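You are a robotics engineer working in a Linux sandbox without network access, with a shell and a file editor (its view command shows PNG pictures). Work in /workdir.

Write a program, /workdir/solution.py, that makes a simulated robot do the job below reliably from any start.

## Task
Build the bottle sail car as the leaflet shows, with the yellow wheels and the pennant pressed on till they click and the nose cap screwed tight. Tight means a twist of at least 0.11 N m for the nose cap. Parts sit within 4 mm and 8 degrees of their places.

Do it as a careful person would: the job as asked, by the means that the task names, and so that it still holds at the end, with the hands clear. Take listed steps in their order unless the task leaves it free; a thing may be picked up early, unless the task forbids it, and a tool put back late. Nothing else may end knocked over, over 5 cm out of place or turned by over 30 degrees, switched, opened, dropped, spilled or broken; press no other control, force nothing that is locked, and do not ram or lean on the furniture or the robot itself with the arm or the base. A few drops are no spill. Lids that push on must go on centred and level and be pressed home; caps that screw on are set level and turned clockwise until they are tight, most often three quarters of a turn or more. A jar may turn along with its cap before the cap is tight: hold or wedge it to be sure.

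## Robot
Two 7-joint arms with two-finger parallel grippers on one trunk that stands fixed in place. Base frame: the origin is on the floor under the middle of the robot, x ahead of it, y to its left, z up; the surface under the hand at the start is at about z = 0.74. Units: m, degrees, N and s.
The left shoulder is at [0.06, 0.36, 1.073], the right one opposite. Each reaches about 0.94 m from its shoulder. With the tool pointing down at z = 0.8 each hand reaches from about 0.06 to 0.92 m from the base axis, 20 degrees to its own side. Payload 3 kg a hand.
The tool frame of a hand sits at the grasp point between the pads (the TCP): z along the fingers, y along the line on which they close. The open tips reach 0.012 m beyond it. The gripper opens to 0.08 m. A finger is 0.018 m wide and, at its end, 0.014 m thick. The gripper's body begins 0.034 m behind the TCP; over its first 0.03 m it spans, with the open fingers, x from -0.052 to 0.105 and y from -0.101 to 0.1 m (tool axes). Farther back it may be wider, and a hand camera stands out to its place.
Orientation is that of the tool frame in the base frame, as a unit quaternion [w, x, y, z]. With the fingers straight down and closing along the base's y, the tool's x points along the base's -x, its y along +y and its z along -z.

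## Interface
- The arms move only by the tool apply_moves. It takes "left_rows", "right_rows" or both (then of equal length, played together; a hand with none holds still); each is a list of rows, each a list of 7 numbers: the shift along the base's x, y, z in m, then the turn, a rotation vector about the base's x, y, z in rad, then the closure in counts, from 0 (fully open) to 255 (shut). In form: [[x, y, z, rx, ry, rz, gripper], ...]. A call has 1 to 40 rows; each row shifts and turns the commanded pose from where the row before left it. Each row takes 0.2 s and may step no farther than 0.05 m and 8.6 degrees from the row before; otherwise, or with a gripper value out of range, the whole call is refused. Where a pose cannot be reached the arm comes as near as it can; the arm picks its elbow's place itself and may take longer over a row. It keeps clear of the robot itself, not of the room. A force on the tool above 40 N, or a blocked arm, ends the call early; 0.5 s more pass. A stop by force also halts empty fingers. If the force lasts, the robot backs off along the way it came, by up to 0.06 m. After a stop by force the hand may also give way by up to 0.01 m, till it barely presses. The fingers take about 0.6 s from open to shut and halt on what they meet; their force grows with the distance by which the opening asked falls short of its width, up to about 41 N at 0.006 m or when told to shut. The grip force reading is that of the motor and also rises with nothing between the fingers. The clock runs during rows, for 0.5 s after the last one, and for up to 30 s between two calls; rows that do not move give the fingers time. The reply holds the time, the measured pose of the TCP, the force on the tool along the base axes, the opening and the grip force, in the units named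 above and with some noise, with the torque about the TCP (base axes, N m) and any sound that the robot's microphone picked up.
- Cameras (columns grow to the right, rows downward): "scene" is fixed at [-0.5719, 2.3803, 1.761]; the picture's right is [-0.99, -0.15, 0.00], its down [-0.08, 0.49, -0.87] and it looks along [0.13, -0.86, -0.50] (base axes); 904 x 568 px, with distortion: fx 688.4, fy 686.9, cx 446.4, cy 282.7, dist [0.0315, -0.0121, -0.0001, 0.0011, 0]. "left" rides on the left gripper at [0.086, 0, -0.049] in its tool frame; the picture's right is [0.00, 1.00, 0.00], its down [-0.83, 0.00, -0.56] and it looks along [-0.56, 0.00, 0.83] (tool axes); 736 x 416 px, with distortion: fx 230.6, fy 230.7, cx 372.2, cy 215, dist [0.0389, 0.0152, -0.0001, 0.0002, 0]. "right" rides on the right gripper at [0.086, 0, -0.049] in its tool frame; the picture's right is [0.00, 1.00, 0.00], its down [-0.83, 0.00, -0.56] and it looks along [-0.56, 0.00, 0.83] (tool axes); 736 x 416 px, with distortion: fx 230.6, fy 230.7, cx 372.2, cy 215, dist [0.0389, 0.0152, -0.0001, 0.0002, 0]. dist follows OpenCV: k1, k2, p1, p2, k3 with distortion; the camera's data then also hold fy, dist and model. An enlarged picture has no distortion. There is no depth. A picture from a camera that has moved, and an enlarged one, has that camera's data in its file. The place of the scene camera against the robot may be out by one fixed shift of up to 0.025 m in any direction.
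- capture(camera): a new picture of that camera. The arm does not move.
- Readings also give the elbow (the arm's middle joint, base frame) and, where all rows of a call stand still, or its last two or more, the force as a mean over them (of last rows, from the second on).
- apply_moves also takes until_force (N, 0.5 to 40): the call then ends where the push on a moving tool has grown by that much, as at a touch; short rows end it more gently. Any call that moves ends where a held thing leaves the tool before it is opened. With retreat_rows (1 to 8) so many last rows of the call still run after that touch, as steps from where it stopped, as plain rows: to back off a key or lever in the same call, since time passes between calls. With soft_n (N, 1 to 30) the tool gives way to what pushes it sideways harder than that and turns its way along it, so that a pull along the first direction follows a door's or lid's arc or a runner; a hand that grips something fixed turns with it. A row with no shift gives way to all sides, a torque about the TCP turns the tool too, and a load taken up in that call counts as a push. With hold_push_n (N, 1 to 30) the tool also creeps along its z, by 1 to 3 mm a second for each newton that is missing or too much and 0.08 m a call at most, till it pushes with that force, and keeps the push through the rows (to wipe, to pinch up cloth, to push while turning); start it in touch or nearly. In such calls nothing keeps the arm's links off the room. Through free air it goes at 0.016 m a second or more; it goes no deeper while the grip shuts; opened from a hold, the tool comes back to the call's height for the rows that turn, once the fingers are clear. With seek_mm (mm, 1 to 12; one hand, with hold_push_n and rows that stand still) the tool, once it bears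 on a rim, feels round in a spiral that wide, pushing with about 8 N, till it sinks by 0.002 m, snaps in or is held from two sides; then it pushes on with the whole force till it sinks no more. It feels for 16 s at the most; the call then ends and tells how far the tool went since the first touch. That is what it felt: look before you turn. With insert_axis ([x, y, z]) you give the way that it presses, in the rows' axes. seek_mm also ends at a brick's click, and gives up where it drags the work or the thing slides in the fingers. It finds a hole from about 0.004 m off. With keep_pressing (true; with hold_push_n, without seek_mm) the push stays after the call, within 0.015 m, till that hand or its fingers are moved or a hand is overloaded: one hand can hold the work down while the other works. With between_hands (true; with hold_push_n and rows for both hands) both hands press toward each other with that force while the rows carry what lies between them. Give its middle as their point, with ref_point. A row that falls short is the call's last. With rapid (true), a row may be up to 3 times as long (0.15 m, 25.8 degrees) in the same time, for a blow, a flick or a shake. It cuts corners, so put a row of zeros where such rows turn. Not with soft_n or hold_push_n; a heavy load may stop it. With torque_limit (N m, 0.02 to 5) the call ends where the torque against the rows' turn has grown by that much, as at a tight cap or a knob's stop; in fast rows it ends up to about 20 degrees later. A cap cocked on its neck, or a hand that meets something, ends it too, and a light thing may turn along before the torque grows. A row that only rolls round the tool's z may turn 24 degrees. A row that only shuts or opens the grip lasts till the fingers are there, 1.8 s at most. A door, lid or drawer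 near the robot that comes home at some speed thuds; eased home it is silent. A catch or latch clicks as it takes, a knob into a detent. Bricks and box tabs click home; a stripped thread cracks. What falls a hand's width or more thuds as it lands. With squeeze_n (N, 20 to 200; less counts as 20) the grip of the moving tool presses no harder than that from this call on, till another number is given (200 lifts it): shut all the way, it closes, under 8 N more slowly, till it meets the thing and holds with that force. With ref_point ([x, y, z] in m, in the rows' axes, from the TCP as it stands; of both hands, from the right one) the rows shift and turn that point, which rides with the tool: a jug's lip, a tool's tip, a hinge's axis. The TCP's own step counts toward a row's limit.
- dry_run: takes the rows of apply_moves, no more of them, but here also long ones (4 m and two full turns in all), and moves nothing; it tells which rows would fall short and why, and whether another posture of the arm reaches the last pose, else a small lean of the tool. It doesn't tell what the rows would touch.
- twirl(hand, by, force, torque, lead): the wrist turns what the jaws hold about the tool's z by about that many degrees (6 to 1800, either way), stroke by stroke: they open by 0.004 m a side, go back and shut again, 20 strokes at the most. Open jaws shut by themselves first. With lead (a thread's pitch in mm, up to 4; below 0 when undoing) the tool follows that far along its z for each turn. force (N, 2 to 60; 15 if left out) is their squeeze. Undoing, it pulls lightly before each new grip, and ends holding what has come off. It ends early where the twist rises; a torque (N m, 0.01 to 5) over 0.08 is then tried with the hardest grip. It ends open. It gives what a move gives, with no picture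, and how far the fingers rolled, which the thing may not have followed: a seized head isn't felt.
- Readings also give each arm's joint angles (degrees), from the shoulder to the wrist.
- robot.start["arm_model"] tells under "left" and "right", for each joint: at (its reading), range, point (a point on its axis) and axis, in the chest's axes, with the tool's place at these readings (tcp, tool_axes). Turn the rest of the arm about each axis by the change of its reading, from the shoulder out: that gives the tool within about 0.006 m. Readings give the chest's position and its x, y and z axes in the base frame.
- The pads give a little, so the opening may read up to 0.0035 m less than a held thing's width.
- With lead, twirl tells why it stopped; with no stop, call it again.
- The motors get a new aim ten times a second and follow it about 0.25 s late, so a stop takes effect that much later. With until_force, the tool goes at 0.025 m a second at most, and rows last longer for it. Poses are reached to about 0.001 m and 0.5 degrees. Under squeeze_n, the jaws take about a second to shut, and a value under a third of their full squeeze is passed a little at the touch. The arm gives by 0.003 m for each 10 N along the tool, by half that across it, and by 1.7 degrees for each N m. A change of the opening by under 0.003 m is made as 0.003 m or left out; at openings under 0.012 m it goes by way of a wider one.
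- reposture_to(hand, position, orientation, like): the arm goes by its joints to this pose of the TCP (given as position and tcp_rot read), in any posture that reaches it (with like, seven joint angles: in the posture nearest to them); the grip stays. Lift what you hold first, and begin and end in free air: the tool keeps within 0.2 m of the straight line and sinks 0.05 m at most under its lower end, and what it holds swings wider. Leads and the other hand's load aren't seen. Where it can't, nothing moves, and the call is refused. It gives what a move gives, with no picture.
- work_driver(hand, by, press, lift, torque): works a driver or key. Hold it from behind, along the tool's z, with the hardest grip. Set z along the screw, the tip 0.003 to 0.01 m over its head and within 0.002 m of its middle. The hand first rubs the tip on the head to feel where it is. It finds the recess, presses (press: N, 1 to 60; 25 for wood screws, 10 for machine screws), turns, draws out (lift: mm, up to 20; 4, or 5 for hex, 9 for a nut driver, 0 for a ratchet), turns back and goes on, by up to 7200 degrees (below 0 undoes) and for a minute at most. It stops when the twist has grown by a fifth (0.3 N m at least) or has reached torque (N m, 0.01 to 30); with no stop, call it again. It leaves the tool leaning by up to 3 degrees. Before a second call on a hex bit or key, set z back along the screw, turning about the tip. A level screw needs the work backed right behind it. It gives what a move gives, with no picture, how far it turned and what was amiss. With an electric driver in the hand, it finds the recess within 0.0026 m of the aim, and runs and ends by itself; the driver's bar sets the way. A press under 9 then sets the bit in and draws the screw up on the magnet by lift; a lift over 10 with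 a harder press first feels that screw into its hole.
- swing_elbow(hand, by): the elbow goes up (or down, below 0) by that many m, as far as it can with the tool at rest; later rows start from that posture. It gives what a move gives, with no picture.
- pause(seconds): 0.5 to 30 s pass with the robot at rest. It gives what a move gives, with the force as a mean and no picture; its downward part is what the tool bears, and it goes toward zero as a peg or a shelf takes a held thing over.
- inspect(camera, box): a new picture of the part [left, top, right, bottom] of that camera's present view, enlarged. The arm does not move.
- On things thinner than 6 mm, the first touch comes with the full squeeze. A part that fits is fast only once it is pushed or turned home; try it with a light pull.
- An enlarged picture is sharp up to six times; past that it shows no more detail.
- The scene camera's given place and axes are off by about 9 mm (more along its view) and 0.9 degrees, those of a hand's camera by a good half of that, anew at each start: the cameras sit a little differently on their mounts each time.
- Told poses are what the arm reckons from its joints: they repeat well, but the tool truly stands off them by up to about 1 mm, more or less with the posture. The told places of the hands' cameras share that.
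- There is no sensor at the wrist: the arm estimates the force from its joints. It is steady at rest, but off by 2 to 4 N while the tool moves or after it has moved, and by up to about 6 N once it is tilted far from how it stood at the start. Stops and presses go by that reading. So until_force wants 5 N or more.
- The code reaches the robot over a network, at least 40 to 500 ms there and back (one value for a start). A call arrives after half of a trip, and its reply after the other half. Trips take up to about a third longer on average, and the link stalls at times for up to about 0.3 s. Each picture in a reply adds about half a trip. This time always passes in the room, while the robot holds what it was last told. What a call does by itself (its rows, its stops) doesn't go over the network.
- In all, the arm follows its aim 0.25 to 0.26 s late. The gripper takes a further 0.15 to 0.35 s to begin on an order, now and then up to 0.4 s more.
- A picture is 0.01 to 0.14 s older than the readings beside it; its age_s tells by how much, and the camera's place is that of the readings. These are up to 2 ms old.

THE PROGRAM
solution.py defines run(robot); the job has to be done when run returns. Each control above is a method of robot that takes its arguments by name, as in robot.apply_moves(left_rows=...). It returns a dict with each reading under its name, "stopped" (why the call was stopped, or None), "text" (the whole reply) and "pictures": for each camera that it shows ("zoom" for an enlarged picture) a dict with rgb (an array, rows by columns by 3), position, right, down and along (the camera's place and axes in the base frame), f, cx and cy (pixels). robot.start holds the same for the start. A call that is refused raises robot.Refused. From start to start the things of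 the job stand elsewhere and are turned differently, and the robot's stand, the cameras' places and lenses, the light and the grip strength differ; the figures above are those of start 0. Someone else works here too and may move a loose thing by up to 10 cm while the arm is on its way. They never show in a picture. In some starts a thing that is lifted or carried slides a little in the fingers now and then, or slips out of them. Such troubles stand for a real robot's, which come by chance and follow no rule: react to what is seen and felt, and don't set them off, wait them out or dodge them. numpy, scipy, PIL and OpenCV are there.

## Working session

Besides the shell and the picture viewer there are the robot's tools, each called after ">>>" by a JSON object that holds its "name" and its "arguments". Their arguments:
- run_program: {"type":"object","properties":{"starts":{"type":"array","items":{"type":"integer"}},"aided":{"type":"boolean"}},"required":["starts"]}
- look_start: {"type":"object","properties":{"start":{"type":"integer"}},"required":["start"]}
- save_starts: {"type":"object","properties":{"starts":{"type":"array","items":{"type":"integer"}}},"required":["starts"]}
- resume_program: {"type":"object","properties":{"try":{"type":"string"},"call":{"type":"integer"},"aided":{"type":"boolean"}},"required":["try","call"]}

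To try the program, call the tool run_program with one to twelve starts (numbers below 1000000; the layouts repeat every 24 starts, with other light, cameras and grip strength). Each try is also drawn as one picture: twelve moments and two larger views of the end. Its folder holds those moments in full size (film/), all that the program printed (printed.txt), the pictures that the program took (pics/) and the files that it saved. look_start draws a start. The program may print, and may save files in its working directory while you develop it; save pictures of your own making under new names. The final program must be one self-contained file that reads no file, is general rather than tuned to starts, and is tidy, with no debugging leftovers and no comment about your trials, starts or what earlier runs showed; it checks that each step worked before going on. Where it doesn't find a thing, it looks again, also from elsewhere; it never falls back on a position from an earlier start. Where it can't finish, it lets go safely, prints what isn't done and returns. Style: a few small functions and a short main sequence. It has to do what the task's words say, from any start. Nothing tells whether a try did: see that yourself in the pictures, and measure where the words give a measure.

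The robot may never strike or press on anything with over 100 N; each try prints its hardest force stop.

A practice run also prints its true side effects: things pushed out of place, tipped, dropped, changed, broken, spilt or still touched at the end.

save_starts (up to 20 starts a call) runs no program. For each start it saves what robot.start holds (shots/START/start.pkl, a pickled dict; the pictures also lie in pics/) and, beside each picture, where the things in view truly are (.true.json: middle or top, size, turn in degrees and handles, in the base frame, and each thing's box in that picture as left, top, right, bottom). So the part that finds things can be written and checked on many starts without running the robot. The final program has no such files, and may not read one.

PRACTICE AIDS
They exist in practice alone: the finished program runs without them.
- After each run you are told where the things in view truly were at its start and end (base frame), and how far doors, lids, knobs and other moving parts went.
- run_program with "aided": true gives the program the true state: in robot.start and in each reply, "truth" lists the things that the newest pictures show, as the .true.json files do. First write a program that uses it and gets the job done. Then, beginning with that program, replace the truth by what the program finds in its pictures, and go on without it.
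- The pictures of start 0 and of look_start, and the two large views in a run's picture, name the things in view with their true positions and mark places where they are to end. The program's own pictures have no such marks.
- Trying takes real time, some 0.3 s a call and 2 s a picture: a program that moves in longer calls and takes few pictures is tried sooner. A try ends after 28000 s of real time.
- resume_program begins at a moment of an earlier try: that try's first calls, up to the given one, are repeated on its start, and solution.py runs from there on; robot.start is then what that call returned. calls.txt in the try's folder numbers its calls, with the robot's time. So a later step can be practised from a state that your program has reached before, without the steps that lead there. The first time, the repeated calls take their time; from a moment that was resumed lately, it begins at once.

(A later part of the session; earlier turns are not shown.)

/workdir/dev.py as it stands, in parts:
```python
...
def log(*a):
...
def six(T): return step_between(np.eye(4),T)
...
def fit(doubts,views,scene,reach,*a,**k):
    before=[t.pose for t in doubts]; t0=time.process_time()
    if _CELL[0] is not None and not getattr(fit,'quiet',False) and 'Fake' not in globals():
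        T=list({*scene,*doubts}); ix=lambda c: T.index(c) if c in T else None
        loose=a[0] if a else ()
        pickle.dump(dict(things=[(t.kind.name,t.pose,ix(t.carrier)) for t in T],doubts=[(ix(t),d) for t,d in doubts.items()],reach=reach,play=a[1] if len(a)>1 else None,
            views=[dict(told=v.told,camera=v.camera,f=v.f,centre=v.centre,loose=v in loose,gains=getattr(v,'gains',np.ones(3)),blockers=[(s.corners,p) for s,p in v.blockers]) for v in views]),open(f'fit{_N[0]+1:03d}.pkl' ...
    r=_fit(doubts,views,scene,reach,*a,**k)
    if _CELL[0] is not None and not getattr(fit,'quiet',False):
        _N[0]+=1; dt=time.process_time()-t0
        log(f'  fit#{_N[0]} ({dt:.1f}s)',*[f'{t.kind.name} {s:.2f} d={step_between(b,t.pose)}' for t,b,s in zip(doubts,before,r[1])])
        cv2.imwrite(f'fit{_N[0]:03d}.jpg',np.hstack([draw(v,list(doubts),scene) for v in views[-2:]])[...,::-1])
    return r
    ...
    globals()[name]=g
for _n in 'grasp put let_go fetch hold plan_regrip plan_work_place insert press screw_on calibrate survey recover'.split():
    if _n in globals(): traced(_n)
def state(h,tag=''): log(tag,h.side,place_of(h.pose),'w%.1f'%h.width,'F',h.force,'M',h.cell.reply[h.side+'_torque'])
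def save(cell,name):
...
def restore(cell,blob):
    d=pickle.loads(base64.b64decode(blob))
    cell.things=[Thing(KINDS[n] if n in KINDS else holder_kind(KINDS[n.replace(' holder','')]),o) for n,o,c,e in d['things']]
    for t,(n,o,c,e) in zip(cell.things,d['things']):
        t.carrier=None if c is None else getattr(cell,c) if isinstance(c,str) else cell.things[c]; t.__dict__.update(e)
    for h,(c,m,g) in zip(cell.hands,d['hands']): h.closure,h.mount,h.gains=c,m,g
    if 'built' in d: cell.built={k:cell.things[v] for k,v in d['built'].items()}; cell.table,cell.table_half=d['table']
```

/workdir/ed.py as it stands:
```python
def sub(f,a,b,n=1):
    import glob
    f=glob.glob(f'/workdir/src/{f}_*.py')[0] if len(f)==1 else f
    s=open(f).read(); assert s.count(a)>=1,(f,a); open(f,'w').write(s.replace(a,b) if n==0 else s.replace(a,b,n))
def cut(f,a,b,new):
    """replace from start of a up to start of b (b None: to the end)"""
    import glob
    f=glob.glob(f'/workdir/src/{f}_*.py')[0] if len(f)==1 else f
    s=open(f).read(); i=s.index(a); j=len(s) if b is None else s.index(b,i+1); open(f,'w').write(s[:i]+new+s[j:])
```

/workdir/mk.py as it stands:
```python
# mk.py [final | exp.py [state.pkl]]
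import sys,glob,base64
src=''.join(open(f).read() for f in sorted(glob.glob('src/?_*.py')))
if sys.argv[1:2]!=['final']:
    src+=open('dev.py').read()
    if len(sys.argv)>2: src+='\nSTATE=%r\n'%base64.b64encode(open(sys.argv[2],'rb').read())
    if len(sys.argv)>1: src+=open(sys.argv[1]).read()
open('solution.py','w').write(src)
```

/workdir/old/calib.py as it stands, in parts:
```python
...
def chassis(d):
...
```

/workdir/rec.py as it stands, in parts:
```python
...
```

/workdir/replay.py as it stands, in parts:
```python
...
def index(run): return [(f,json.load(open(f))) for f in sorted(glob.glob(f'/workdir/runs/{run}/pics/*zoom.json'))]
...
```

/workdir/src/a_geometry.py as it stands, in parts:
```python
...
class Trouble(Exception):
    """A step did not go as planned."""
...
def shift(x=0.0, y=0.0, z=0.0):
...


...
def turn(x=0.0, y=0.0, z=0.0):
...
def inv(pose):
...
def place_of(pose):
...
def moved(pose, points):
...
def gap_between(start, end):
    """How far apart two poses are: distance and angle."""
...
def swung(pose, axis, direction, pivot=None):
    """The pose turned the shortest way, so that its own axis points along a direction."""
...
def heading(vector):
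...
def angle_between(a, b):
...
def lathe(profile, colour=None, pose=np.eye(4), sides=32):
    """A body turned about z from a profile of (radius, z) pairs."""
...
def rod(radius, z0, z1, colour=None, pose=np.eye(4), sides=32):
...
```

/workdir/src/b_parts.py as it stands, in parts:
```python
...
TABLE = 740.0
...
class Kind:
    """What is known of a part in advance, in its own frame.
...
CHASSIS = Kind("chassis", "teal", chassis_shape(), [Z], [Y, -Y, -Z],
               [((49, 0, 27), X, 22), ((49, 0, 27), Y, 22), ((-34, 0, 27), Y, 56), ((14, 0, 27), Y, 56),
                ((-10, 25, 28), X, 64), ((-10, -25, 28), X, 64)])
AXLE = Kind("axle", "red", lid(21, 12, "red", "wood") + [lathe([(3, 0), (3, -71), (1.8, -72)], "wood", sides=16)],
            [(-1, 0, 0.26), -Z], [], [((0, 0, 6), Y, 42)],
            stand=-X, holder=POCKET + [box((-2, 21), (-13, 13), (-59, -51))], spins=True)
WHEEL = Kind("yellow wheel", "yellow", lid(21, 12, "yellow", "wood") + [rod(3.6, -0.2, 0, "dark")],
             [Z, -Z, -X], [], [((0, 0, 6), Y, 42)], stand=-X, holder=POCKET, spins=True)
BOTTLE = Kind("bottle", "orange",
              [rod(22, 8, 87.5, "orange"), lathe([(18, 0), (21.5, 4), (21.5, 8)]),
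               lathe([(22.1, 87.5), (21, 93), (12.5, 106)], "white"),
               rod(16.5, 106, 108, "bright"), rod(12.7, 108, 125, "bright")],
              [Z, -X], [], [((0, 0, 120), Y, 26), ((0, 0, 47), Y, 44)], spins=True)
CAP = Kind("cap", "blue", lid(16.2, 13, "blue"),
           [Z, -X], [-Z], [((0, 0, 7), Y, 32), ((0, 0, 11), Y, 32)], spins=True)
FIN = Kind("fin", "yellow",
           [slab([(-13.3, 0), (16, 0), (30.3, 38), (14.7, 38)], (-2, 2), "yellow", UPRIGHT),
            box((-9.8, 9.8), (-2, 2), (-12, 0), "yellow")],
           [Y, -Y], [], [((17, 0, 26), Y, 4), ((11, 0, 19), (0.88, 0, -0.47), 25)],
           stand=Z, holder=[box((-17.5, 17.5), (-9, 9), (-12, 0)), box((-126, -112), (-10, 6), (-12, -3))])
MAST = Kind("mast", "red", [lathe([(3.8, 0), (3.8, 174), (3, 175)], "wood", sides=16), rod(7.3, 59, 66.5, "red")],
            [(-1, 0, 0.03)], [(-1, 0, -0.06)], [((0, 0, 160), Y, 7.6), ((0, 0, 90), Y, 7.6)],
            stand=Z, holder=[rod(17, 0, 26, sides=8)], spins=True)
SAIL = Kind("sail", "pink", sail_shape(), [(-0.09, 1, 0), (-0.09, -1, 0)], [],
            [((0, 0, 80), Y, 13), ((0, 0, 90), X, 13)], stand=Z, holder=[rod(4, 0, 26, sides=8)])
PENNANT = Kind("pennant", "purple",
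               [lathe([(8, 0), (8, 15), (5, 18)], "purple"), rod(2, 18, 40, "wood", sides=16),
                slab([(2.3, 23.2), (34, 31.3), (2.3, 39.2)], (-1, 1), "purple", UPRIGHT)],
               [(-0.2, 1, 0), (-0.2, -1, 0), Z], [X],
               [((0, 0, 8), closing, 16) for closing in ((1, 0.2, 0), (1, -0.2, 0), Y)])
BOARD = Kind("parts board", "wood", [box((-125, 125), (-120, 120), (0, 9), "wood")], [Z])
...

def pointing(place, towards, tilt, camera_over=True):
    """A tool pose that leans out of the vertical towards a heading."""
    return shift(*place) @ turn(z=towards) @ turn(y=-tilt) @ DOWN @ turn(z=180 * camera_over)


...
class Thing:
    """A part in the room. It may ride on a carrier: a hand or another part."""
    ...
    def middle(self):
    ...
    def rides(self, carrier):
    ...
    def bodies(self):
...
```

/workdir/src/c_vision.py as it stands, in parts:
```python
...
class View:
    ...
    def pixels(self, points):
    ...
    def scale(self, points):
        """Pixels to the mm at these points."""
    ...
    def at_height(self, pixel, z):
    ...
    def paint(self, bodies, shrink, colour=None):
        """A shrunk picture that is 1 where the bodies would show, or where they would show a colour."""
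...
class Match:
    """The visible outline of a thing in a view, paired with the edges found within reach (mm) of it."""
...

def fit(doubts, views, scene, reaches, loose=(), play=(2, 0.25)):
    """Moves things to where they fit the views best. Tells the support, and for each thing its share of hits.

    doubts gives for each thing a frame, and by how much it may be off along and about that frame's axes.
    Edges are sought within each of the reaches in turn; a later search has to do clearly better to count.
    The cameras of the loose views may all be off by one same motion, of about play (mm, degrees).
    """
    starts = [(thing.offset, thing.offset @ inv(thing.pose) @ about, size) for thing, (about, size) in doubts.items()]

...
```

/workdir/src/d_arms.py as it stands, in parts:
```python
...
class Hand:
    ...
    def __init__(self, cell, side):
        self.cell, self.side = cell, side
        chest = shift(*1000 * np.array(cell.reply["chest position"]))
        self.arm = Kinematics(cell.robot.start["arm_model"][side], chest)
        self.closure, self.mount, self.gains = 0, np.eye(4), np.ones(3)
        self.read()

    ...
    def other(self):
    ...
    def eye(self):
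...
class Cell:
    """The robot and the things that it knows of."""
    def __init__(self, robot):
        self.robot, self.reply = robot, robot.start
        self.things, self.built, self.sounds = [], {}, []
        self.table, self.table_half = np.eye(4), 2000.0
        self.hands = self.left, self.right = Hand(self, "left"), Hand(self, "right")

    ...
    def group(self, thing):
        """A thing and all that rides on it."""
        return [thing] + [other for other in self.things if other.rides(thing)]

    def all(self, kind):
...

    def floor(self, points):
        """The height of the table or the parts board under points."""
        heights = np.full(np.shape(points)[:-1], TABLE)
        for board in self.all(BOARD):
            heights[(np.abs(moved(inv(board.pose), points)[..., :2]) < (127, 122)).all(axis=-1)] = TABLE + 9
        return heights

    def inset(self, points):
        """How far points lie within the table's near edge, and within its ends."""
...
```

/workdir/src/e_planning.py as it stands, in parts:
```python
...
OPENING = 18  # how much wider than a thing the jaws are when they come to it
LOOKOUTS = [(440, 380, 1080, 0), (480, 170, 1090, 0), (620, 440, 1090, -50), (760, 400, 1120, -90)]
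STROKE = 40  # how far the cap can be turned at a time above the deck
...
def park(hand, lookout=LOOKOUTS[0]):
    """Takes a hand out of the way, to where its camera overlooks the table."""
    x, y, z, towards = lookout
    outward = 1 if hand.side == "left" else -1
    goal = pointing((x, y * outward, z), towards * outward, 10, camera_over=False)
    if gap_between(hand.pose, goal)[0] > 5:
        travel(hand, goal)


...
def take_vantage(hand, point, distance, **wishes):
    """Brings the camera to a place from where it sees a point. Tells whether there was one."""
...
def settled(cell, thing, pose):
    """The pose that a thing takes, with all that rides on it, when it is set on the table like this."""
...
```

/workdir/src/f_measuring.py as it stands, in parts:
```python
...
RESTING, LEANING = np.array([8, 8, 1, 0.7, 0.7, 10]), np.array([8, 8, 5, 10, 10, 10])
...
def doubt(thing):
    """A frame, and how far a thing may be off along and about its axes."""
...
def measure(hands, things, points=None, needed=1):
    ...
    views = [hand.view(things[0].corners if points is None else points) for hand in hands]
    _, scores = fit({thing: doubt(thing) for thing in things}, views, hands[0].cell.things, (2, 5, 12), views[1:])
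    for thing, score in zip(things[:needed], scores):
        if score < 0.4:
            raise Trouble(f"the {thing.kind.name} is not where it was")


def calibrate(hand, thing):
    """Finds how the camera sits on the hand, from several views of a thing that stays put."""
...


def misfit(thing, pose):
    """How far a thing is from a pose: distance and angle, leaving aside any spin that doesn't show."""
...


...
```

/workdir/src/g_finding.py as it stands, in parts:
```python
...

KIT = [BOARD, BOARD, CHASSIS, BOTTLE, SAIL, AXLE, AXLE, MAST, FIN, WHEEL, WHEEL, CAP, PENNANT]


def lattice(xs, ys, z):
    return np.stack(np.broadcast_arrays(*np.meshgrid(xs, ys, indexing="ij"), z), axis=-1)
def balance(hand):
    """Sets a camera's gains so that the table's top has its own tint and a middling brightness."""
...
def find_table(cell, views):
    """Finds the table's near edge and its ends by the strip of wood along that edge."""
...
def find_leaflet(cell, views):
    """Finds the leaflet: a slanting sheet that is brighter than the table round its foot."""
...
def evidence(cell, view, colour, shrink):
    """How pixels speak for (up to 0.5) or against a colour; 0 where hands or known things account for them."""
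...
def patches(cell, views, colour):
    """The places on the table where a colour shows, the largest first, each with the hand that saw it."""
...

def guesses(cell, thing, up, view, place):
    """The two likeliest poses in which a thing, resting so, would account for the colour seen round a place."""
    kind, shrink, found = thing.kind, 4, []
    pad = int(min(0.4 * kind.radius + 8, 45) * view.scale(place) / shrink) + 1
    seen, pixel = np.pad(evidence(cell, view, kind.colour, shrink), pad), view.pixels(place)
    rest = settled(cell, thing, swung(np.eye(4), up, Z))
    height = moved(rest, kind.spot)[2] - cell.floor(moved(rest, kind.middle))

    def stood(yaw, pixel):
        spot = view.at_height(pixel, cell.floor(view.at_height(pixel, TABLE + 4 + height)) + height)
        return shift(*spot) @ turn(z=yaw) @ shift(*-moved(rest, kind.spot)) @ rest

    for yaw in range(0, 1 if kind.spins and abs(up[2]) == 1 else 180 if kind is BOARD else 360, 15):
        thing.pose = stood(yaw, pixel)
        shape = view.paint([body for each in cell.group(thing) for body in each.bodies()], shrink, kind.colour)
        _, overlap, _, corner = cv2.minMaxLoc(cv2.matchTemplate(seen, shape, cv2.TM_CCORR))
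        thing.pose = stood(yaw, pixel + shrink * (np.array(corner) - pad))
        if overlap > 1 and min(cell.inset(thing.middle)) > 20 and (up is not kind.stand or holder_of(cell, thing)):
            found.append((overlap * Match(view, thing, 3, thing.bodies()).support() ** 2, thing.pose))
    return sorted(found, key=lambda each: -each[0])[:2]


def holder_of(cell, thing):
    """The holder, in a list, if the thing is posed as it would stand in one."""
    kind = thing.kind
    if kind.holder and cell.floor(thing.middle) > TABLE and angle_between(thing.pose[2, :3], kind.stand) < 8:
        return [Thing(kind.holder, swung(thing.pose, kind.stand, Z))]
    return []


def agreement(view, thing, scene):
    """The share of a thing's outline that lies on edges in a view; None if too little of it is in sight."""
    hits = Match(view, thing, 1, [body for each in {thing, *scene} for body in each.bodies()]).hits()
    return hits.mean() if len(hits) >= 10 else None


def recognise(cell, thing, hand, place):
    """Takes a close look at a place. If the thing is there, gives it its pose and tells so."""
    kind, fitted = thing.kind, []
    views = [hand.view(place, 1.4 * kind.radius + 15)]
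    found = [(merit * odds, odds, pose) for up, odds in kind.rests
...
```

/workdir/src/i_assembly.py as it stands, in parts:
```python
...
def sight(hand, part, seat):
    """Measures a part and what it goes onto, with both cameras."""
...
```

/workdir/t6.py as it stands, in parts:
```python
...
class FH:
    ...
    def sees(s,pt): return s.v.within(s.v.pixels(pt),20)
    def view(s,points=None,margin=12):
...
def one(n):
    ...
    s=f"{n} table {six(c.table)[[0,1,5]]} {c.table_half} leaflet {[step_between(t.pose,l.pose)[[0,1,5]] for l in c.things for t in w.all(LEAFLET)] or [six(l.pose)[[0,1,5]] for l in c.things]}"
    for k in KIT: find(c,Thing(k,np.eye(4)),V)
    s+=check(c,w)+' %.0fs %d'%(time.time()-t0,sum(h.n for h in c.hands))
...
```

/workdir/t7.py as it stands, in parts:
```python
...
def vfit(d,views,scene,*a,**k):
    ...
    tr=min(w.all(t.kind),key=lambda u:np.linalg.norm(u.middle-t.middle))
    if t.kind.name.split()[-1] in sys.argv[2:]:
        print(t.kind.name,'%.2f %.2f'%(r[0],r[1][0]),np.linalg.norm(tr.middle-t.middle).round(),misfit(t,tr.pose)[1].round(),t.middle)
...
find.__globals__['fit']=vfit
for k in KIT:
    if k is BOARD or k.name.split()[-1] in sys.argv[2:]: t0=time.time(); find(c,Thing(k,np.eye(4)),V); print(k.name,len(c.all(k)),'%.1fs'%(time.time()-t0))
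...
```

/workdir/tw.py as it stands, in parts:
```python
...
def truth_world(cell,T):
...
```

View /tmp/m.png

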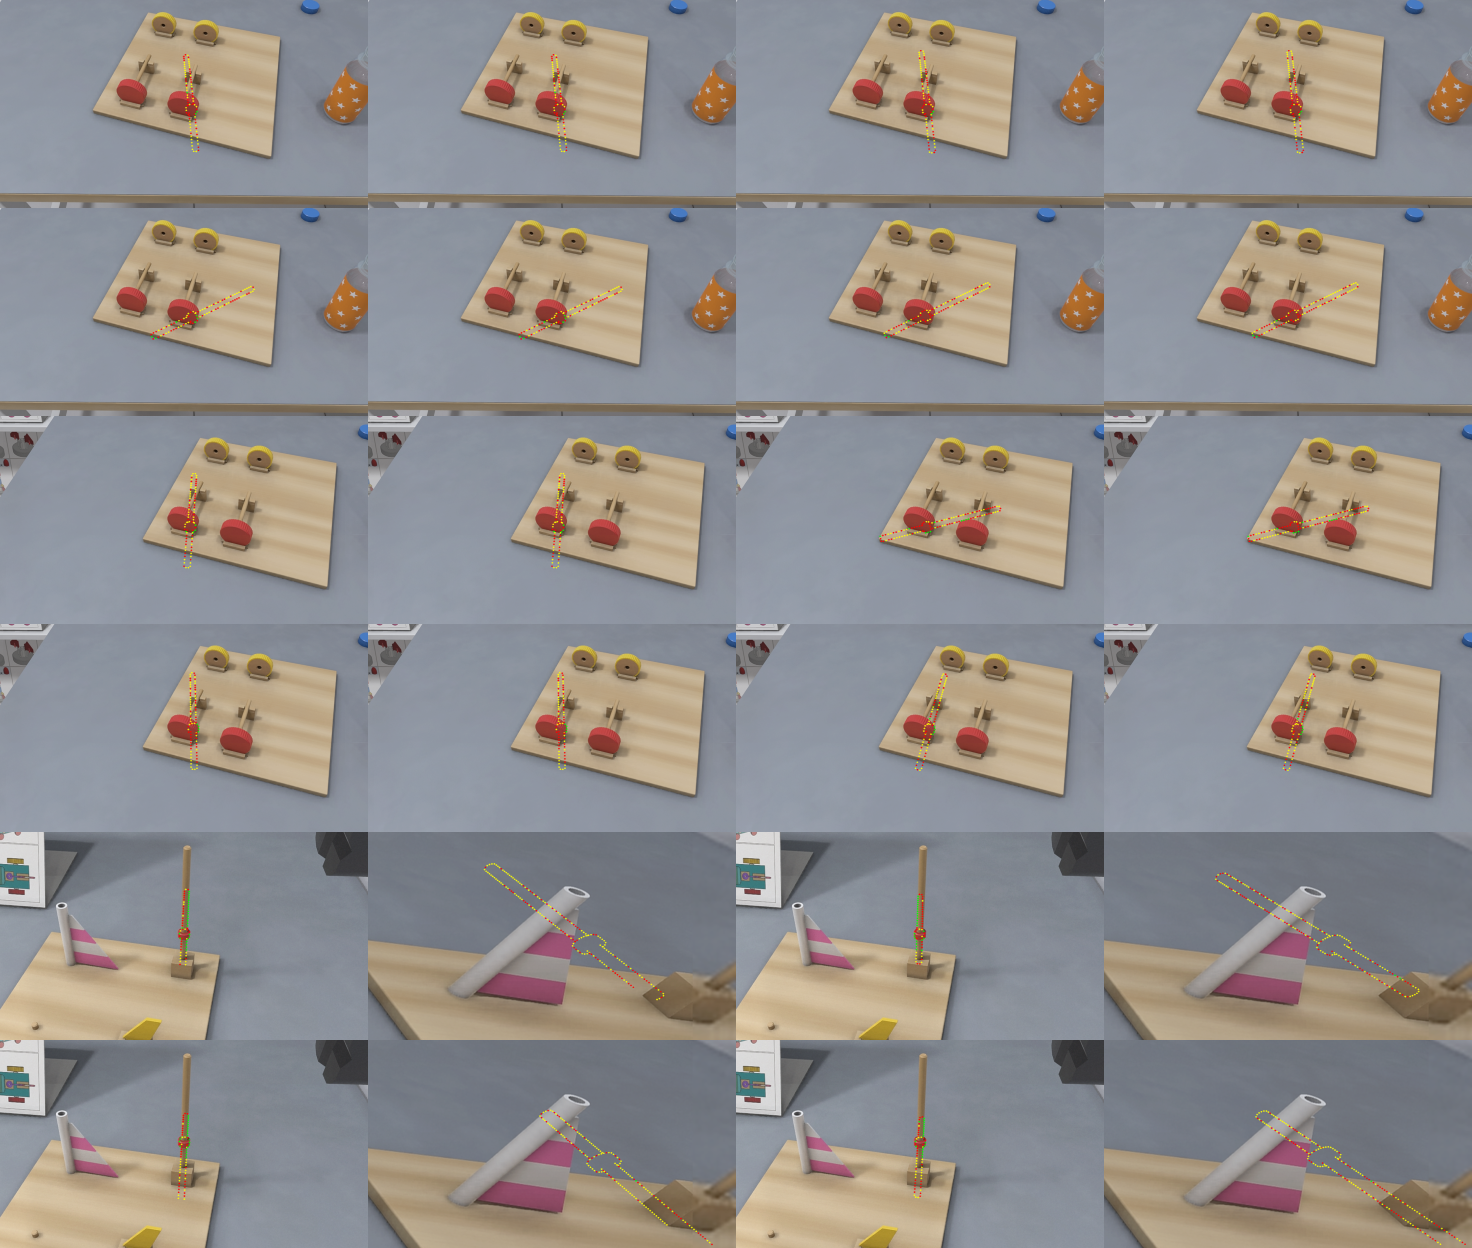

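```bash
cd /workdir && python - <<'E'
from ed import *
cut('g','def guesses',None,'''def guesses(cell, thing, up, view, place):
    """The two likeliest poses in which a thing, resting so, would account for the colour seen round a place."""
    kind, shrink, found = thing.kind, 4, []
    pad = int(min(0.4 * kind.radius + 8, 45) * view.scale(place) / shrink) + 1
    seen, pixel = np.pad(evidence(cell, view, kind.colour, shrink), pad), view.pixels(place)
    rest = settled(cell, thing, swung(np.eye(4), up, Z))
    height, margin = moved(rest, kind.spot)[2] - cell.floor(moved(rest, kind.middle)), 25 * (up is kind.stand)

    def stood(yaw, pixel):
        spot = view.at_height(pixel, cell.floor(view.at_height(pixel, TABLE + 4 + height), margin) + height)
        return shift(*spot) @ turn(z=yaw) @ shift(*-moved(rest, kind.spot)) @ rest

    for yaw in range(0, 1 if kind.spins and abs(up[2]) == 1 else 180 if kind is BOARD else 360, 15):
        thing.pose = stood(yaw, pixel)
        shape = view.paint([body for each in cell.group(thing) for body in each.bodies()], shrink, kind.colour)
        _, overlap, _, corner = cv2.minMaxLoc(cv2.matchTemplate(seen, shape, cv2.TM_CCORR))
        thing.pose = stood(yaw, pixel + shrink * (np.array(corner) - pad))
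        if overlap > 1 and min(cell.inset(thing.middle)) > 20 and (up is not kind.stand or holder_of(cell, thing)):
            found.append((overlap * Match(view, thing, 3, thing.bodies()).support() ** 2, thing.pose))
    return sorted(found, key=lambda each: -each[0])[:2]


def holder_of(cell, thing):
    """The holder, in a list, if the thing is posed as it would stand in one."""
    kind = thing.kind
    if kind.holder and cell.floor(thing.middle, 25) > TABLE and angle_between(thing.pose[2, :3], kind.stand) < 8:
        return [Thing(kind.holder, swung(thing.pose, kind.stand, Z))]
    return []


def agreement(view, thing, scene):
    """The share of a thing's outline that lies on edges in a view; None if too little of it is in sight."""
    hits = Match(view, thing, 1, [body for each in {thing, *scene} for body in each.bodies()]).hits()
    return hits.mean() if len(hits) >= 10 else None


def recognise(cell, things, hand, place):
    """Takes a close look at a place. If one of the things is there, gives it its pose and returns it."""
    margin = 1.4 * max(thing.kind.radius for thing in things) + 15
    views, fitted = [hand.view(place, margin)], []
    for thing in {thing.kind: thing for thing in things}.values():
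        found = [(merit * odds, odds, pose) for up, odds in thing.kind.rests
                 for merit, pose in guesses(cell, thing, up, views[0], place)]
        for _, odds, guess in sorted(found, key=lambda each: -each[0])[:4]:
            thing.pose = guess
            holder = holder_of(cell, thing)
            if not fitted and hand.other.sees(thing.middle):
                views.append(hand.other.view(thing.middle, margin + 20))
            for size, favour in [(RESTING, 1)] + [(LEANING, 0.88)] * (not holder):
                thing.pose = guess
                support, _ = fit({thing: (shift(*thing.middle), size)}, views, cell.things + holder, (3, 10),
                                 views[1:], np.maximum(hand.play, hand.other.play))
                fitted.append((support * odds * favour, thing, thing.pose))
    if fitted:
        _, thing, thing.pose = max(fitted, key=lambda each: each[0])
        if ((agreement(views[0], thing, cell.things + holder_of(cell, thing)) or 0) > 0.55
                and all(np.linalg.norm(other.middle - thing.middle) > 30 for other in cell.all(thing.kind))):
            return thing
    return None


def find(cell, things, views):
    """Looks for things of one colour in both hands' pictures of the table, and takes note of them."""
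    tried = []
    while (missing := [thing for thing in things if thing not in cell.things]) and len(tried) < len(things) + 4:
        untried = [(hand, place) for hand, place in patches(cell, views, things[0].kind.colour)
                   if all(seer is not hand or np.linalg.norm(place - spot) > 15 for seer, spot in tried)]
        if not untried:
            break
        tried.append(untried[0])
        if thing := recognise(cell, missing, *untried[0]):
            cell.things += [thing] + holder_of(cell, thing)
''')
sub('d','''    def floor(self, points):
        """The height of the table or the parts board under points."""''','''    def floor(self, points, margin=2):
        """The height of the table or the parts board under points; the boards count a margin wider."""''')
sub('d','''[..., :2]) < (127, 122)).all(axis=-1)]''','''[..., :2]) - margin < (125, 120)).all(axis=-1)]''')
sub('t6.py','for k in KIT: find(c,Thing(k,np.eye(4)),V)','for _,g in itertools.groupby(KIT,lambda k:k.colour): find(c,[Thing(k,np.eye(4)) for k in g],V)')
cut('t7.py','for k in KIT','if ims','''for col,g in itertools.groupby(KIT,lambda k:k.colour):
    g=list(g)
    if g[0] is BOARD or any(k.name.split()[-1] in sys.argv[2:] for k in g): t0=time.time(); find(c,[Thing(k,np.eye(4)) for k in g],V); print(col,[t.kind.name for t in c.things if t.kind.colour==col],'%.1fs'%(time.time()-t0))
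''')
E
export OMP_NUM_THREADS=1 OPENBLAS_NUM_THREADS=1; time python t6.py 24 25 26 27 28 29 30 31 32 33
```

```text
24 table [438. 145.   0.] 735.0 leaflet [array([21.9,  4.4,  1. ])] mast(999,999) cap(10,24) pennant(5,12) 38s 27
25 table [488. -15.   0.] 735.0 leaflet [array([954.,  24.,   6.])] cap(3,180) pennant(19,11) 39s 28
26 table [489.6  49.3   0.5] 735.0 leaflet [array([914.,  32.,  -6.])] mast(999,999) pennant(8,11) 35s 30
27 table [580. -10.   0.] 730.0 leaflet [array([1034.,   24.,  -12.])] yellow wheel(16,2) pennant(6,27) 38s 29
28 table [541.6 -49.7  -0.5] 725.0 leaflet [array([954.,  -8.,  -9.])] mast(999,999) pennant(12,15) 38s 33
29 table [540.  45.   0.] 725.0 leaflet [array([946.,  72.,   3.])] mast(33,0) sail(20,2) fin(26,1) pennant(19,11) parts board(18,0) 34s 30
30 table [495.6  44.3   0.5] 730.0 leaflet [array([938.,  32.,   3.])] mast(23,1) pennant(8,11) 33s 25
31 table [534.4  45.3  -0.5] 730.0 leaflet [array([970.,  64.,   3.])] yellow wheel(20,3) yellow wheel(19,3) pennant(10,12) 36s 26
32 table [494.7  75.7  -0.5] 720.0 leaflet [array([906., 128.,  -9.])] mast(999,999) pennant(16,10) parts board(25,0) 40s 29
33 table [480.   -4.2  -0.5] 730.0 leaflet [array([930.,  16.,  -6.])] mast(999,999) pennant(7,12) 44s 33
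real	3m12.753s
user	5m57.522s
sys	0m5.168s
```

```bash
cd /workdir && export OMP_NUM_THREADS=1 OPENBLAS_NUM_THREADS=1; sed -i "s/if t.kind.name.split()\[-1\] in sys.argv\[2:\]:/if t.kind.name.split()[-1] in sys.argv[2:] and np.linalg.norm(tr.middle-t.middle)<float(os.environ.get('D',9999)):/" t7.py; D=150 K=1 python t7.py 33 mast | uniq | head -70
```

```text
wood ['parts board', 'parts board'] 1.3s
mast 0.41 0.32 128.0 88.0 [ 836.5 -418.   748.3]
mast 0.42 0.33 124.0 87.0 [ 833.8 -417.6  751.3]
mast 0.38 0.22 124.0 93.0 [ 832.2 -415.7  749.1]
mast 0.39 0.21 119.0 96.0 [ 827.6 -415.4  751.9]
mast 0.34 0.26 96.0 94.0 [ 783.2 -413.9  749.2]
mast 0.34 0.19 92.0 95.0 [ 779.5 -413.5  752. ]
mast 0.32 0.22 98.0 88.0 [ 786.8 -414.2  748.3]
mast 0.34 0.24 95.0 90.0 [ 784.1 -413.9  750.1]
red ['axle', 'axle'] 11.0s
```

View /tmp/m.png

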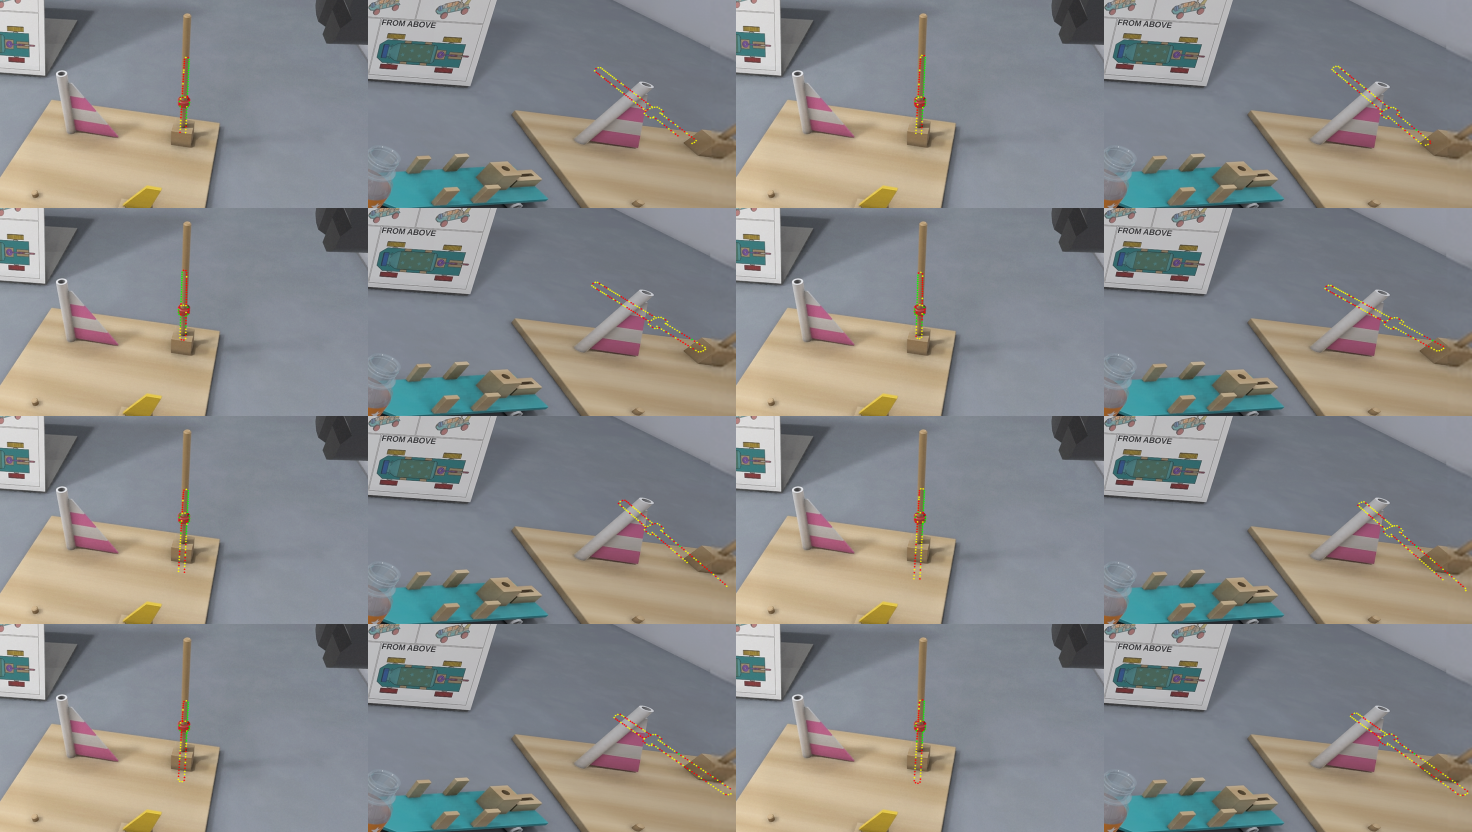

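```bash
cd /workdir && python - <<'E'
from ed import *
sub('b','''MAST = Kind("mast", "red", [lathe([(3.8, 0), (3.8, 174), (3, 175)], "wood", sides=16), rod(7.3, 59, 66.5, "red")],
''','''MAST = Kind("mast", "red", [rod(3.8, 0, 60, "wood", sides=16), rod(7.3, 59, 66.5, "red"),
                            lathe([(3.8, 65.5), (3.8, 174), (3, 175)], "wood", sides=16)],
''')
sub('g','''        found = [(merit * odds, odds, pose) for up, odds in thing.kind.rests
                 for merit, pose in guesses(cell, thing, up, views[0], place)]
        for _, odds, guess in sorted(found, key=lambda each: -each[0])[:4]:
''','''        found = [(merit * odds ** 5, odds, pose) for up, odds in thing.kind.rests
                 for merit, pose in guesses(cell, thing, up, views[0], place)]
        for _, odds, guess in sorted(found, key=lambda each: -each[0])[:4]:
''')
E
export OMP_NUM_THREADS=1 OPENBLAS_NUM_THREADS=1; time python t6.py 24 26 28 29 32 33
```

```text
24 table [438. 145.   0.] 735.0 leaflet [array([21.9,  4.4,  1. ])] mast(22,0) cap(10,24) pennant(4,15) 34s 23
26 table [489.6  49.3   0.5] 735.0 leaflet [array([914.,  32.,  -6.])] pennant(8,11) 36s 25
28 table [541.6 -49.7  -0.5] 725.0 leaflet [array([954.,  -8.,  -9.])] mast(22,1) pennant(12,15) 39s 28
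29 table [540.  45.   0.] 725.0 leaflet [array([946.,  72.,   3.])] mast(34,0) sail(20,2) fin(26,1) pennant(19,11) parts board(18,0) 39s 30
32 table [494.7  75.7  -0.5] 720.0 leaflet [array([906., 128.,  -9.])] mast(20,0) pennant(16,10) parts board(25,0) 34s 24
33 table [480.   -4.2  -0.5] 730.0 leaflet [array([930.,  16.,  -6.])] pennant(7,12) 38s 28
real	1m55.027s
user	3m30.335s
sys	0m3.294s
```

```bash
cd /workdir && python - <<'E'
from ed import *
sub('g','''KIT = [BOARD, BOARD, CHASSIS, BOTTLE, SAIL, AXLE, AXLE, MAST, FIN, WHEEL, WHEEL, CAP, PENNANT]


''','')
sub('b','''

def pointing(''','''KIT = [BOARD, BOARD, CHASSIS, BOTTLE, SAIL, AXLE, AXLE, MAST, FIN, WHEEL, WHEEL, CAP, PENNANT]


def pointing(''')
sub('d','''        self.things, self.built, self.sounds = [], {}, []
''','''        self.things, self.lost = [], [Thing(kind, np.eye(4)) for kind in KIT]
        self.built = {"chassis": self.lost[KIT.index(CHASSIS)]}
''')
sub('d','''[other for other in self.things if other.rides(thing)]''','''[other for other in self.built.values() if other.rides(thing)]

    def lose(self, thing):
        self.things = [other for other in self.things if other not in self.group(thing)]
        self.lost.append(thing)''')
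sub('d','''self.closure, self.mount, self.gains = 0, np.eye(4), np.ones(3)''','''self.closure, self.gains = 0, np.ones(3)
        self.mount, self.play = np.eye(4), (6, 0.8)  # how the camera sits, and how well that is known''')
sub('c','loose=(), play=(2, 0.25))','loose, play)')
sub('f','(2, 5, 12), views[1:])','(2, 5, 12), views[1:],\n                    hands[-1].play)')
cut('f','def calibrate','def misfit','''def calibrate(hand, distances, elevations):
    """Finds how the camera sits on the hand, from several views of the chassis."""
    car, views = hand.cell.car, []
    for distance in distances:
        eyes = [place_of(view.camera) for view in views]
        if take_vantage(hand, car.middle, distance, avoid=eyes, elevations=elevations, targets=[car]):
            views.append(hand.view(car.corners, 12 + 30 * hand.play[1]))
    park(hand)
    if len(views) < len(distances) - 1:
        raise Trouble(f"the {hand.side} camera finds no view of the chassis")
    fit({car: doubt(car)}, views[:1], hand.cell.things, (5, 15, 30), (), hand.play)
    for reaches in ((6, 15), (3,)):
        _, (score,) = fit({car: doubt(car)}, views, hand.cell.things, reaches, views, (5, 0.6))
        for view in views:
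            view.mounted = view.camera
    if score < 0.6:
        raise Trouble(f"the {hand.side} camera could not be calibrated")
    hand.mount, hand.play = inv(views[0].told) @ views[0].camera, (2, 0.25)


''')
sub('e','LOOKOUTS = [(440, 380, 1080, 0), (480','LOOKOUTS = [(440, 380, 1080, -20), (440, 380, 1080, 0), (480')
sub('e','''    if gap_between(hand.pose, goal)[0] > 5:''','''    if max(gap_between(hand.pose, goal)) > 4:''')
cut('g','def find(cell',None,'''def find(cell, colour, views):
    """Looks for the lost things of one colour in both hands' pictures of the table, and takes note of them."""
    tried = []
    while (things := [thing for thing in cell.lost if thing.kind.colour == colour]) and len(tried) < 7:
        untried = [(hand, place) for hand, place in patches(cell, views, colour)
                   if all(seer is not hand or np.linalg.norm(place - spot) > 15 for seer, spot in tried)]
        if not untried:
            break
        tried.append(untried[0])
        if thing := recognise(cell, things, *untried[0]):
            cell.lost.remove(thing)
            cell.things += cell.group(thing) + holder_of(cell, thing)


def still_there(cell, thing):
    """Checks on a thing from afar, and follows it if it has shifted a little."""
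    before = thing.pose
    for hand in sorted(cell.hands, key=lambda hand: np.linalg.norm(hand.eye - thing.middle)):
        if hand.sees(thing.middle):
            view = hand.view(thing.corners)
            fit({thing: doubt(thing)}, [view], cell.things, (3, 8), (), hand.play)
            found = (agreement(view, thing, cell.things) or 0) > 0.55
            if not found or max(misfit(thing, before)) < 4:
                thing.pose = before
            if found:
                return True
    return False


def survey(cell, kit=KIT):
    """Checks on the loose things and looks for lost ones, from one lookout after another."""
    for lookout in LOOKOUTS:
        for hand in cell.hands:
            park(hand, lookout)
        for thing in [thing for thing in cell.things if thing.carrier is None and thing.kind in kit[2:]]:
            if lookout is LOOKOUTS[0] and not still_there(cell, thing):
                cell.lose(thing)
        colours = [kind.colour for kind in kit if any(thing.kind is kind for thing in cell.lost)]
        views = [hand.view() for hand in cell.hands if colours]
        for colour in dict.fromkeys(colours):
            find(cell, colour, views)
        if not any(thing.kind in kit for thing in cell.lost):
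            return
    raise Trouble("out of sight: " + ", ".join(thing.kind.name for thing in cell.lost if thing.kind in kit))


def look_round(cell):
    """Finds the table and the leaflet afresh, and forgets where everything else was."""
    for hand in cell.hands:
        park(hand, LOOKOUTS[1])
        balance(hand)
    for thing in [thing for thing in cell.things if thing.kind in KIT]:
        cell.lose(thing)
    cell.things, views = [], [hand.view() for hand in cell.hands]
    find_table(cell, views)
    find_leaflet(cell, views)


def get_bearings(cell):
    """Calibrates the cameras, at first from high up and then, with everything found, from close by."""
    for kit, distances, elevations in ((KIT[:3], (400, 380, 360, 340), (55, 70)),
                                       (KIT, (320, 300, 280, 170, 150), (30, 45, 65))):
        look_round(cell)
        survey(cell, kit)
        for hand in cell.hands:
            calibrate(hand, distances, elevations)
''')
sub('dev.py',"calibrate survey recover'","calibrate survey recover look_round'")
sub('dev.py',"play=a[1] if len(a)>1 else None","play=tuple(a[1])")
sub('dev.py',"    if 'built' in d:","    cell.lost=[]\n    for h in cell.hands: h.play=(2,.25)\n    if 'built' in d:")
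sub('dev.py','''def state(h''','''def quiet(name):
    f=globals()[name]
    def g(*a,**k):
        fit.quiet=True; t=time.process_time()
        try: r=f(*a,**k)
        finally: fit.quiet=False
        if name=='recognise': log('  recognise',a[1][0].kind.colour,a[2].side,a[3].round(),'->',r and (r.kind.name,r.middle.round(),r.pose[2,:3].round(2).tolist(),round(heading(r.pose[:3,0]))),'%.1fs'%(time.process_time()-t))
        elif not r: log('  GONE',a[1].kind.name)
        return r
    globals()[name]=g
quiet('recognise'); quiet('still_there')
def state(h''')
E
cat > e11.py <<'E'
def run(robot):
    cell=Cell(robot)
    try: get_bearings(cell)
    except Trouble as e: print('TROUBLE',e); return
    for h in cell.hands: log('mount',h.side,six(h.mount).round(2).tolist())
    save(cell,'found'); survey(cell)
    w=Cell.__new__(Cell); truth_world(w,list({t['name']+str(np.round(t['centre'],2)):t for t in robot.start['truth']}.values()))
    for t in w.things:
        if t.kind.colour:
            m=min(cell.all(t.kind),key=lambda u:np.linalg.norm(u.middle-t.middle)); log('ERR',t.kind.name,m.middle-t.middle,misfit(m,t.pose)[1].round())
E
cat tw.py e11.py > /tmp/exp.py; python mk.py /tmp/exp.py; python -c "import solution"
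```

```text
(no output)
```

>>> {"name": "run_program", "arguments": {"starts": [24,29,32], "aided": true}}

```text
start 24: the program ran to its end; ended at 223 s after 97 calls; force stops 0; side effects: none; picture: runs/019_start24/film.png
truly, at the start (base frame, m): car chassis middle [0.608, 0.143, 0.762], turned -125.0 degrees; wheel axle middle [0.575, 0.505, 0.77], turned -99.0 degrees; wheel axle middle [0.563, 0.431, 0.77], turned -99.0 degrees; body bottle middle [0.915, 0.446, 0.802], turned -50.0 degrees; sail mast middle [0.705, -0.247, 0.836], turned -88.0 degrees; striped sail middle [0.686, -0.129, 0.794], turned -88.0 degrees; tail fin middle [0.575, -0.231, 0.774], turned -88.0 degrees; cap wheel middle [0.697, 0.488, 0.77], turned -99.0 degrees; cap wheel middle [0.685, 0.414, 0.77], turned -99.0 degrees; nose cap middle [0.662, 0.55, 0.753], turned -45.0 degrees; mast pennant middle [0.663, -0.229, 0.754], turned 71.0 degrees; sail car second parts board middle [0.627, -0.17, 0.757], turned -88.0 degrees; sail car first parts board middle [0.616, 0.423, 0.756], turned -99.0 degrees; leaflet middle [0.924, 0.127, 0.873], turned -88.0 degrees
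truly, at the end (base frame, m): car chassis middle [0.669, 0.122, 0.762], turned -122.0 degrees; wheel axle middle [0.575, 0.505, 0.77], turned -99.0 degrees; wheel axle middle [0.563, 0.431, 0.77], turned -99.0 degrees; body bottle middle [0.915, 0.446, 0.802], turned -50.0 degrees; sail mast middle [0.705, -0.247, 0.836], turned -88.0 degrees; striped sail middle [0.686, -0.129, 0.794], turned -88.0 degrees; tail fin middle [0.575, -0.231, 0.774], turned -88.0 degrees; cap wheel middle [0.697, 0.488, 0.77], turned -99.0 degrees; cap wheel middle [0.685, 0.414, 0.77], turned -99.0 degrees; nose cap middle [0.662, 0.55, 0.753], turned -45.0 degrees; mast pennant middle [0.663, -0.229, 0.754], turned 71.0 degrees; sail car first parts board middle [0.616, 0.423, 0.756], turned -99.0 degrees; sail car second parts board middle [0.627, -0.17, 0.757], turned -88.0 degrees
TROUBLE the right camera could not be calibrated

start 29: the program ran to its end; ended at 247 s after 110 calls; force stops 0; side effects: none; picture: runs/019_start29/film.png
truly, at the start (base frame, m): car chassis middle [0.724, 0.04, 0.762], turned -76.0 degrees; wheel axle middle [0.706, 0.388, 0.77], turned -91.0 degrees; wheel axle middle [0.705, 0.313, 0.77], turned -91.0 degrees; body bottle middle [0.593, 0.221, 0.802], turned -72.0 degrees; sail mast middle [0.81, -0.301, 0.837], turned -92.0 degrees; striped sail middle [0.8, -0.182, 0.794], turned -92.0 degrees; tail fin middle [0.682, -0.276, 0.774], turned -92.0 degrees; cap wheel middle [0.829, 0.389, 0.77], turned -91.0 degrees; cap wheel middle [0.828, 0.314, 0.77], turned -91.0 degrees; nose cap middle [0.902, 0.514, 0.746], turned -29.0 degrees; mast pennant middle [0.637, -0.123, 0.754], turned -23.0 degrees; sail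 car second parts board middle [0.739, -0.219, 0.757], turned -92.0 degrees; sail car first parts board middle [0.758, 0.313, 0.756], turned -91.0 degrees
truly, at the end (base frame, m): car chassis middle [0.724, 0.04, 0.762], turned -76.0 degrees; wheel axle middle [0.706, 0.388, 0.77], turned -91.0 degrees; wheel axle middle [0.705, 0.313, 0.77], turned -91.0 degrees; body bottle middle [0.593, 0.221, 0.802], turned -72.0 degrees; sail mast middle [0.81, -0.301, 0.837], turned -92.0 degrees; striped sail middle [0.8, -0.182, 0.794], turned -92.0 degrees; tail fin middle [0.682, -0.276, 0.774], turned -92.0 degrees; cap wheel middle [0.829, 0.389, 0.77], turned -91.0 degrees; cap wheel middle [0.828, 0.314, 0.77], turned -91.0 degrees; nose cap middle [0.902, 0.514, 0.746], turned -29.0 degrees; mast pennant middle [0.637, -0.123, 0.754], turned -23.0 degrees
truly, parts that move: pink kit box right front ear turns from 90 (shut) to 0 (open) degrees: -0 at the start, -0 to -0 on the way, -0 at the end; pink kit box right side turns from 90 (shut) to 0 (open) degrees: 0 at the start, 0 to 0 on the way, 0 at the end; pink kit box right back ear turns from 90 (shut) to 0 (open) degrees: 0 at the start, 0 to 0 on the way, 0 at the end

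start 32: the program ran to its end; ended at 252 s after 107 calls; force stops 0; side effects: none; picture: runs/019_start32/film.png
truly, at the start (base frame, m): car chassis middle [0.719, 0.123, 0.762], turned -82.0 degrees; wheel axle middle [0.643, 0.497, 0.77], turned -99.0 degrees; wheel axle middle [0.632, 0.423, 0.77], turned -99.0 degrees; body bottle middle [0.613, 0.206, 0.802], turned -69.0 degrees; sail mast middle [0.745, -0.26, 0.836], turned -80.0 degrees; striped sail middle [0.711, -0.145, 0.794], turned -80.0 degrees; tail fin middle [0.613, -0.26, 0.774], turned -80.0 degrees; cap wheel middle [0.765, 0.479, 0.77], turned -99.0 degrees; cap wheel middle [0.753, 0.405, 0.77], turned -99.0 degrees; nose cap middle [0.615, 0.0, 0.746], turned 6.0 degrees; mast pennant middle [0.554, -0.151, 0.754], turned 175.0 degrees; sail car first parts board middle [0.684, 0.415, 0.756], turned -99.0 degrees; sail car second parts board middle [0.658, -0.194, 0.757], turned -80.0 degrees
truly, at the end (base frame, m): car chassis middle [0.719, 0.123, 0.762], turned -82.0 degrees; wheel axle middle [0.643, 0.497, 0.77], turned -99.0 degrees; wheel axle middle [0.632, 0.423, 0.77], turned -99.0 degrees; body bottle middle [0.613, 0.206, 0.802], turned -69.0 degrees; sail mast middle [0.745, -0.26, 0.836], turned -80.0 degrees; striped sail middle [0.711, -0.145, 0.794], turned -80.0 degrees; tail fin middle [0.613, -0.26, 0.774], turned -80.0 degrees; cap wheel middle [0.765, 0.479, 0.77], turned -99.0 degrees; cap wheel middle [0.753, 0.405, 0.77], turned -99.0 degrees; nose cap middle [0.615, 0.0, 0.746], turned 6.0 degrees; mast pennant middle [0.554, -0.151, 0.754], turned 175.0 degrees; sail car first parts board middle [0.684, 0.415, 0.756], turned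 -99.0 degrees; sail car second parts board middle [0.658, -0.194, 0.757], turned -80.0 degrees
```

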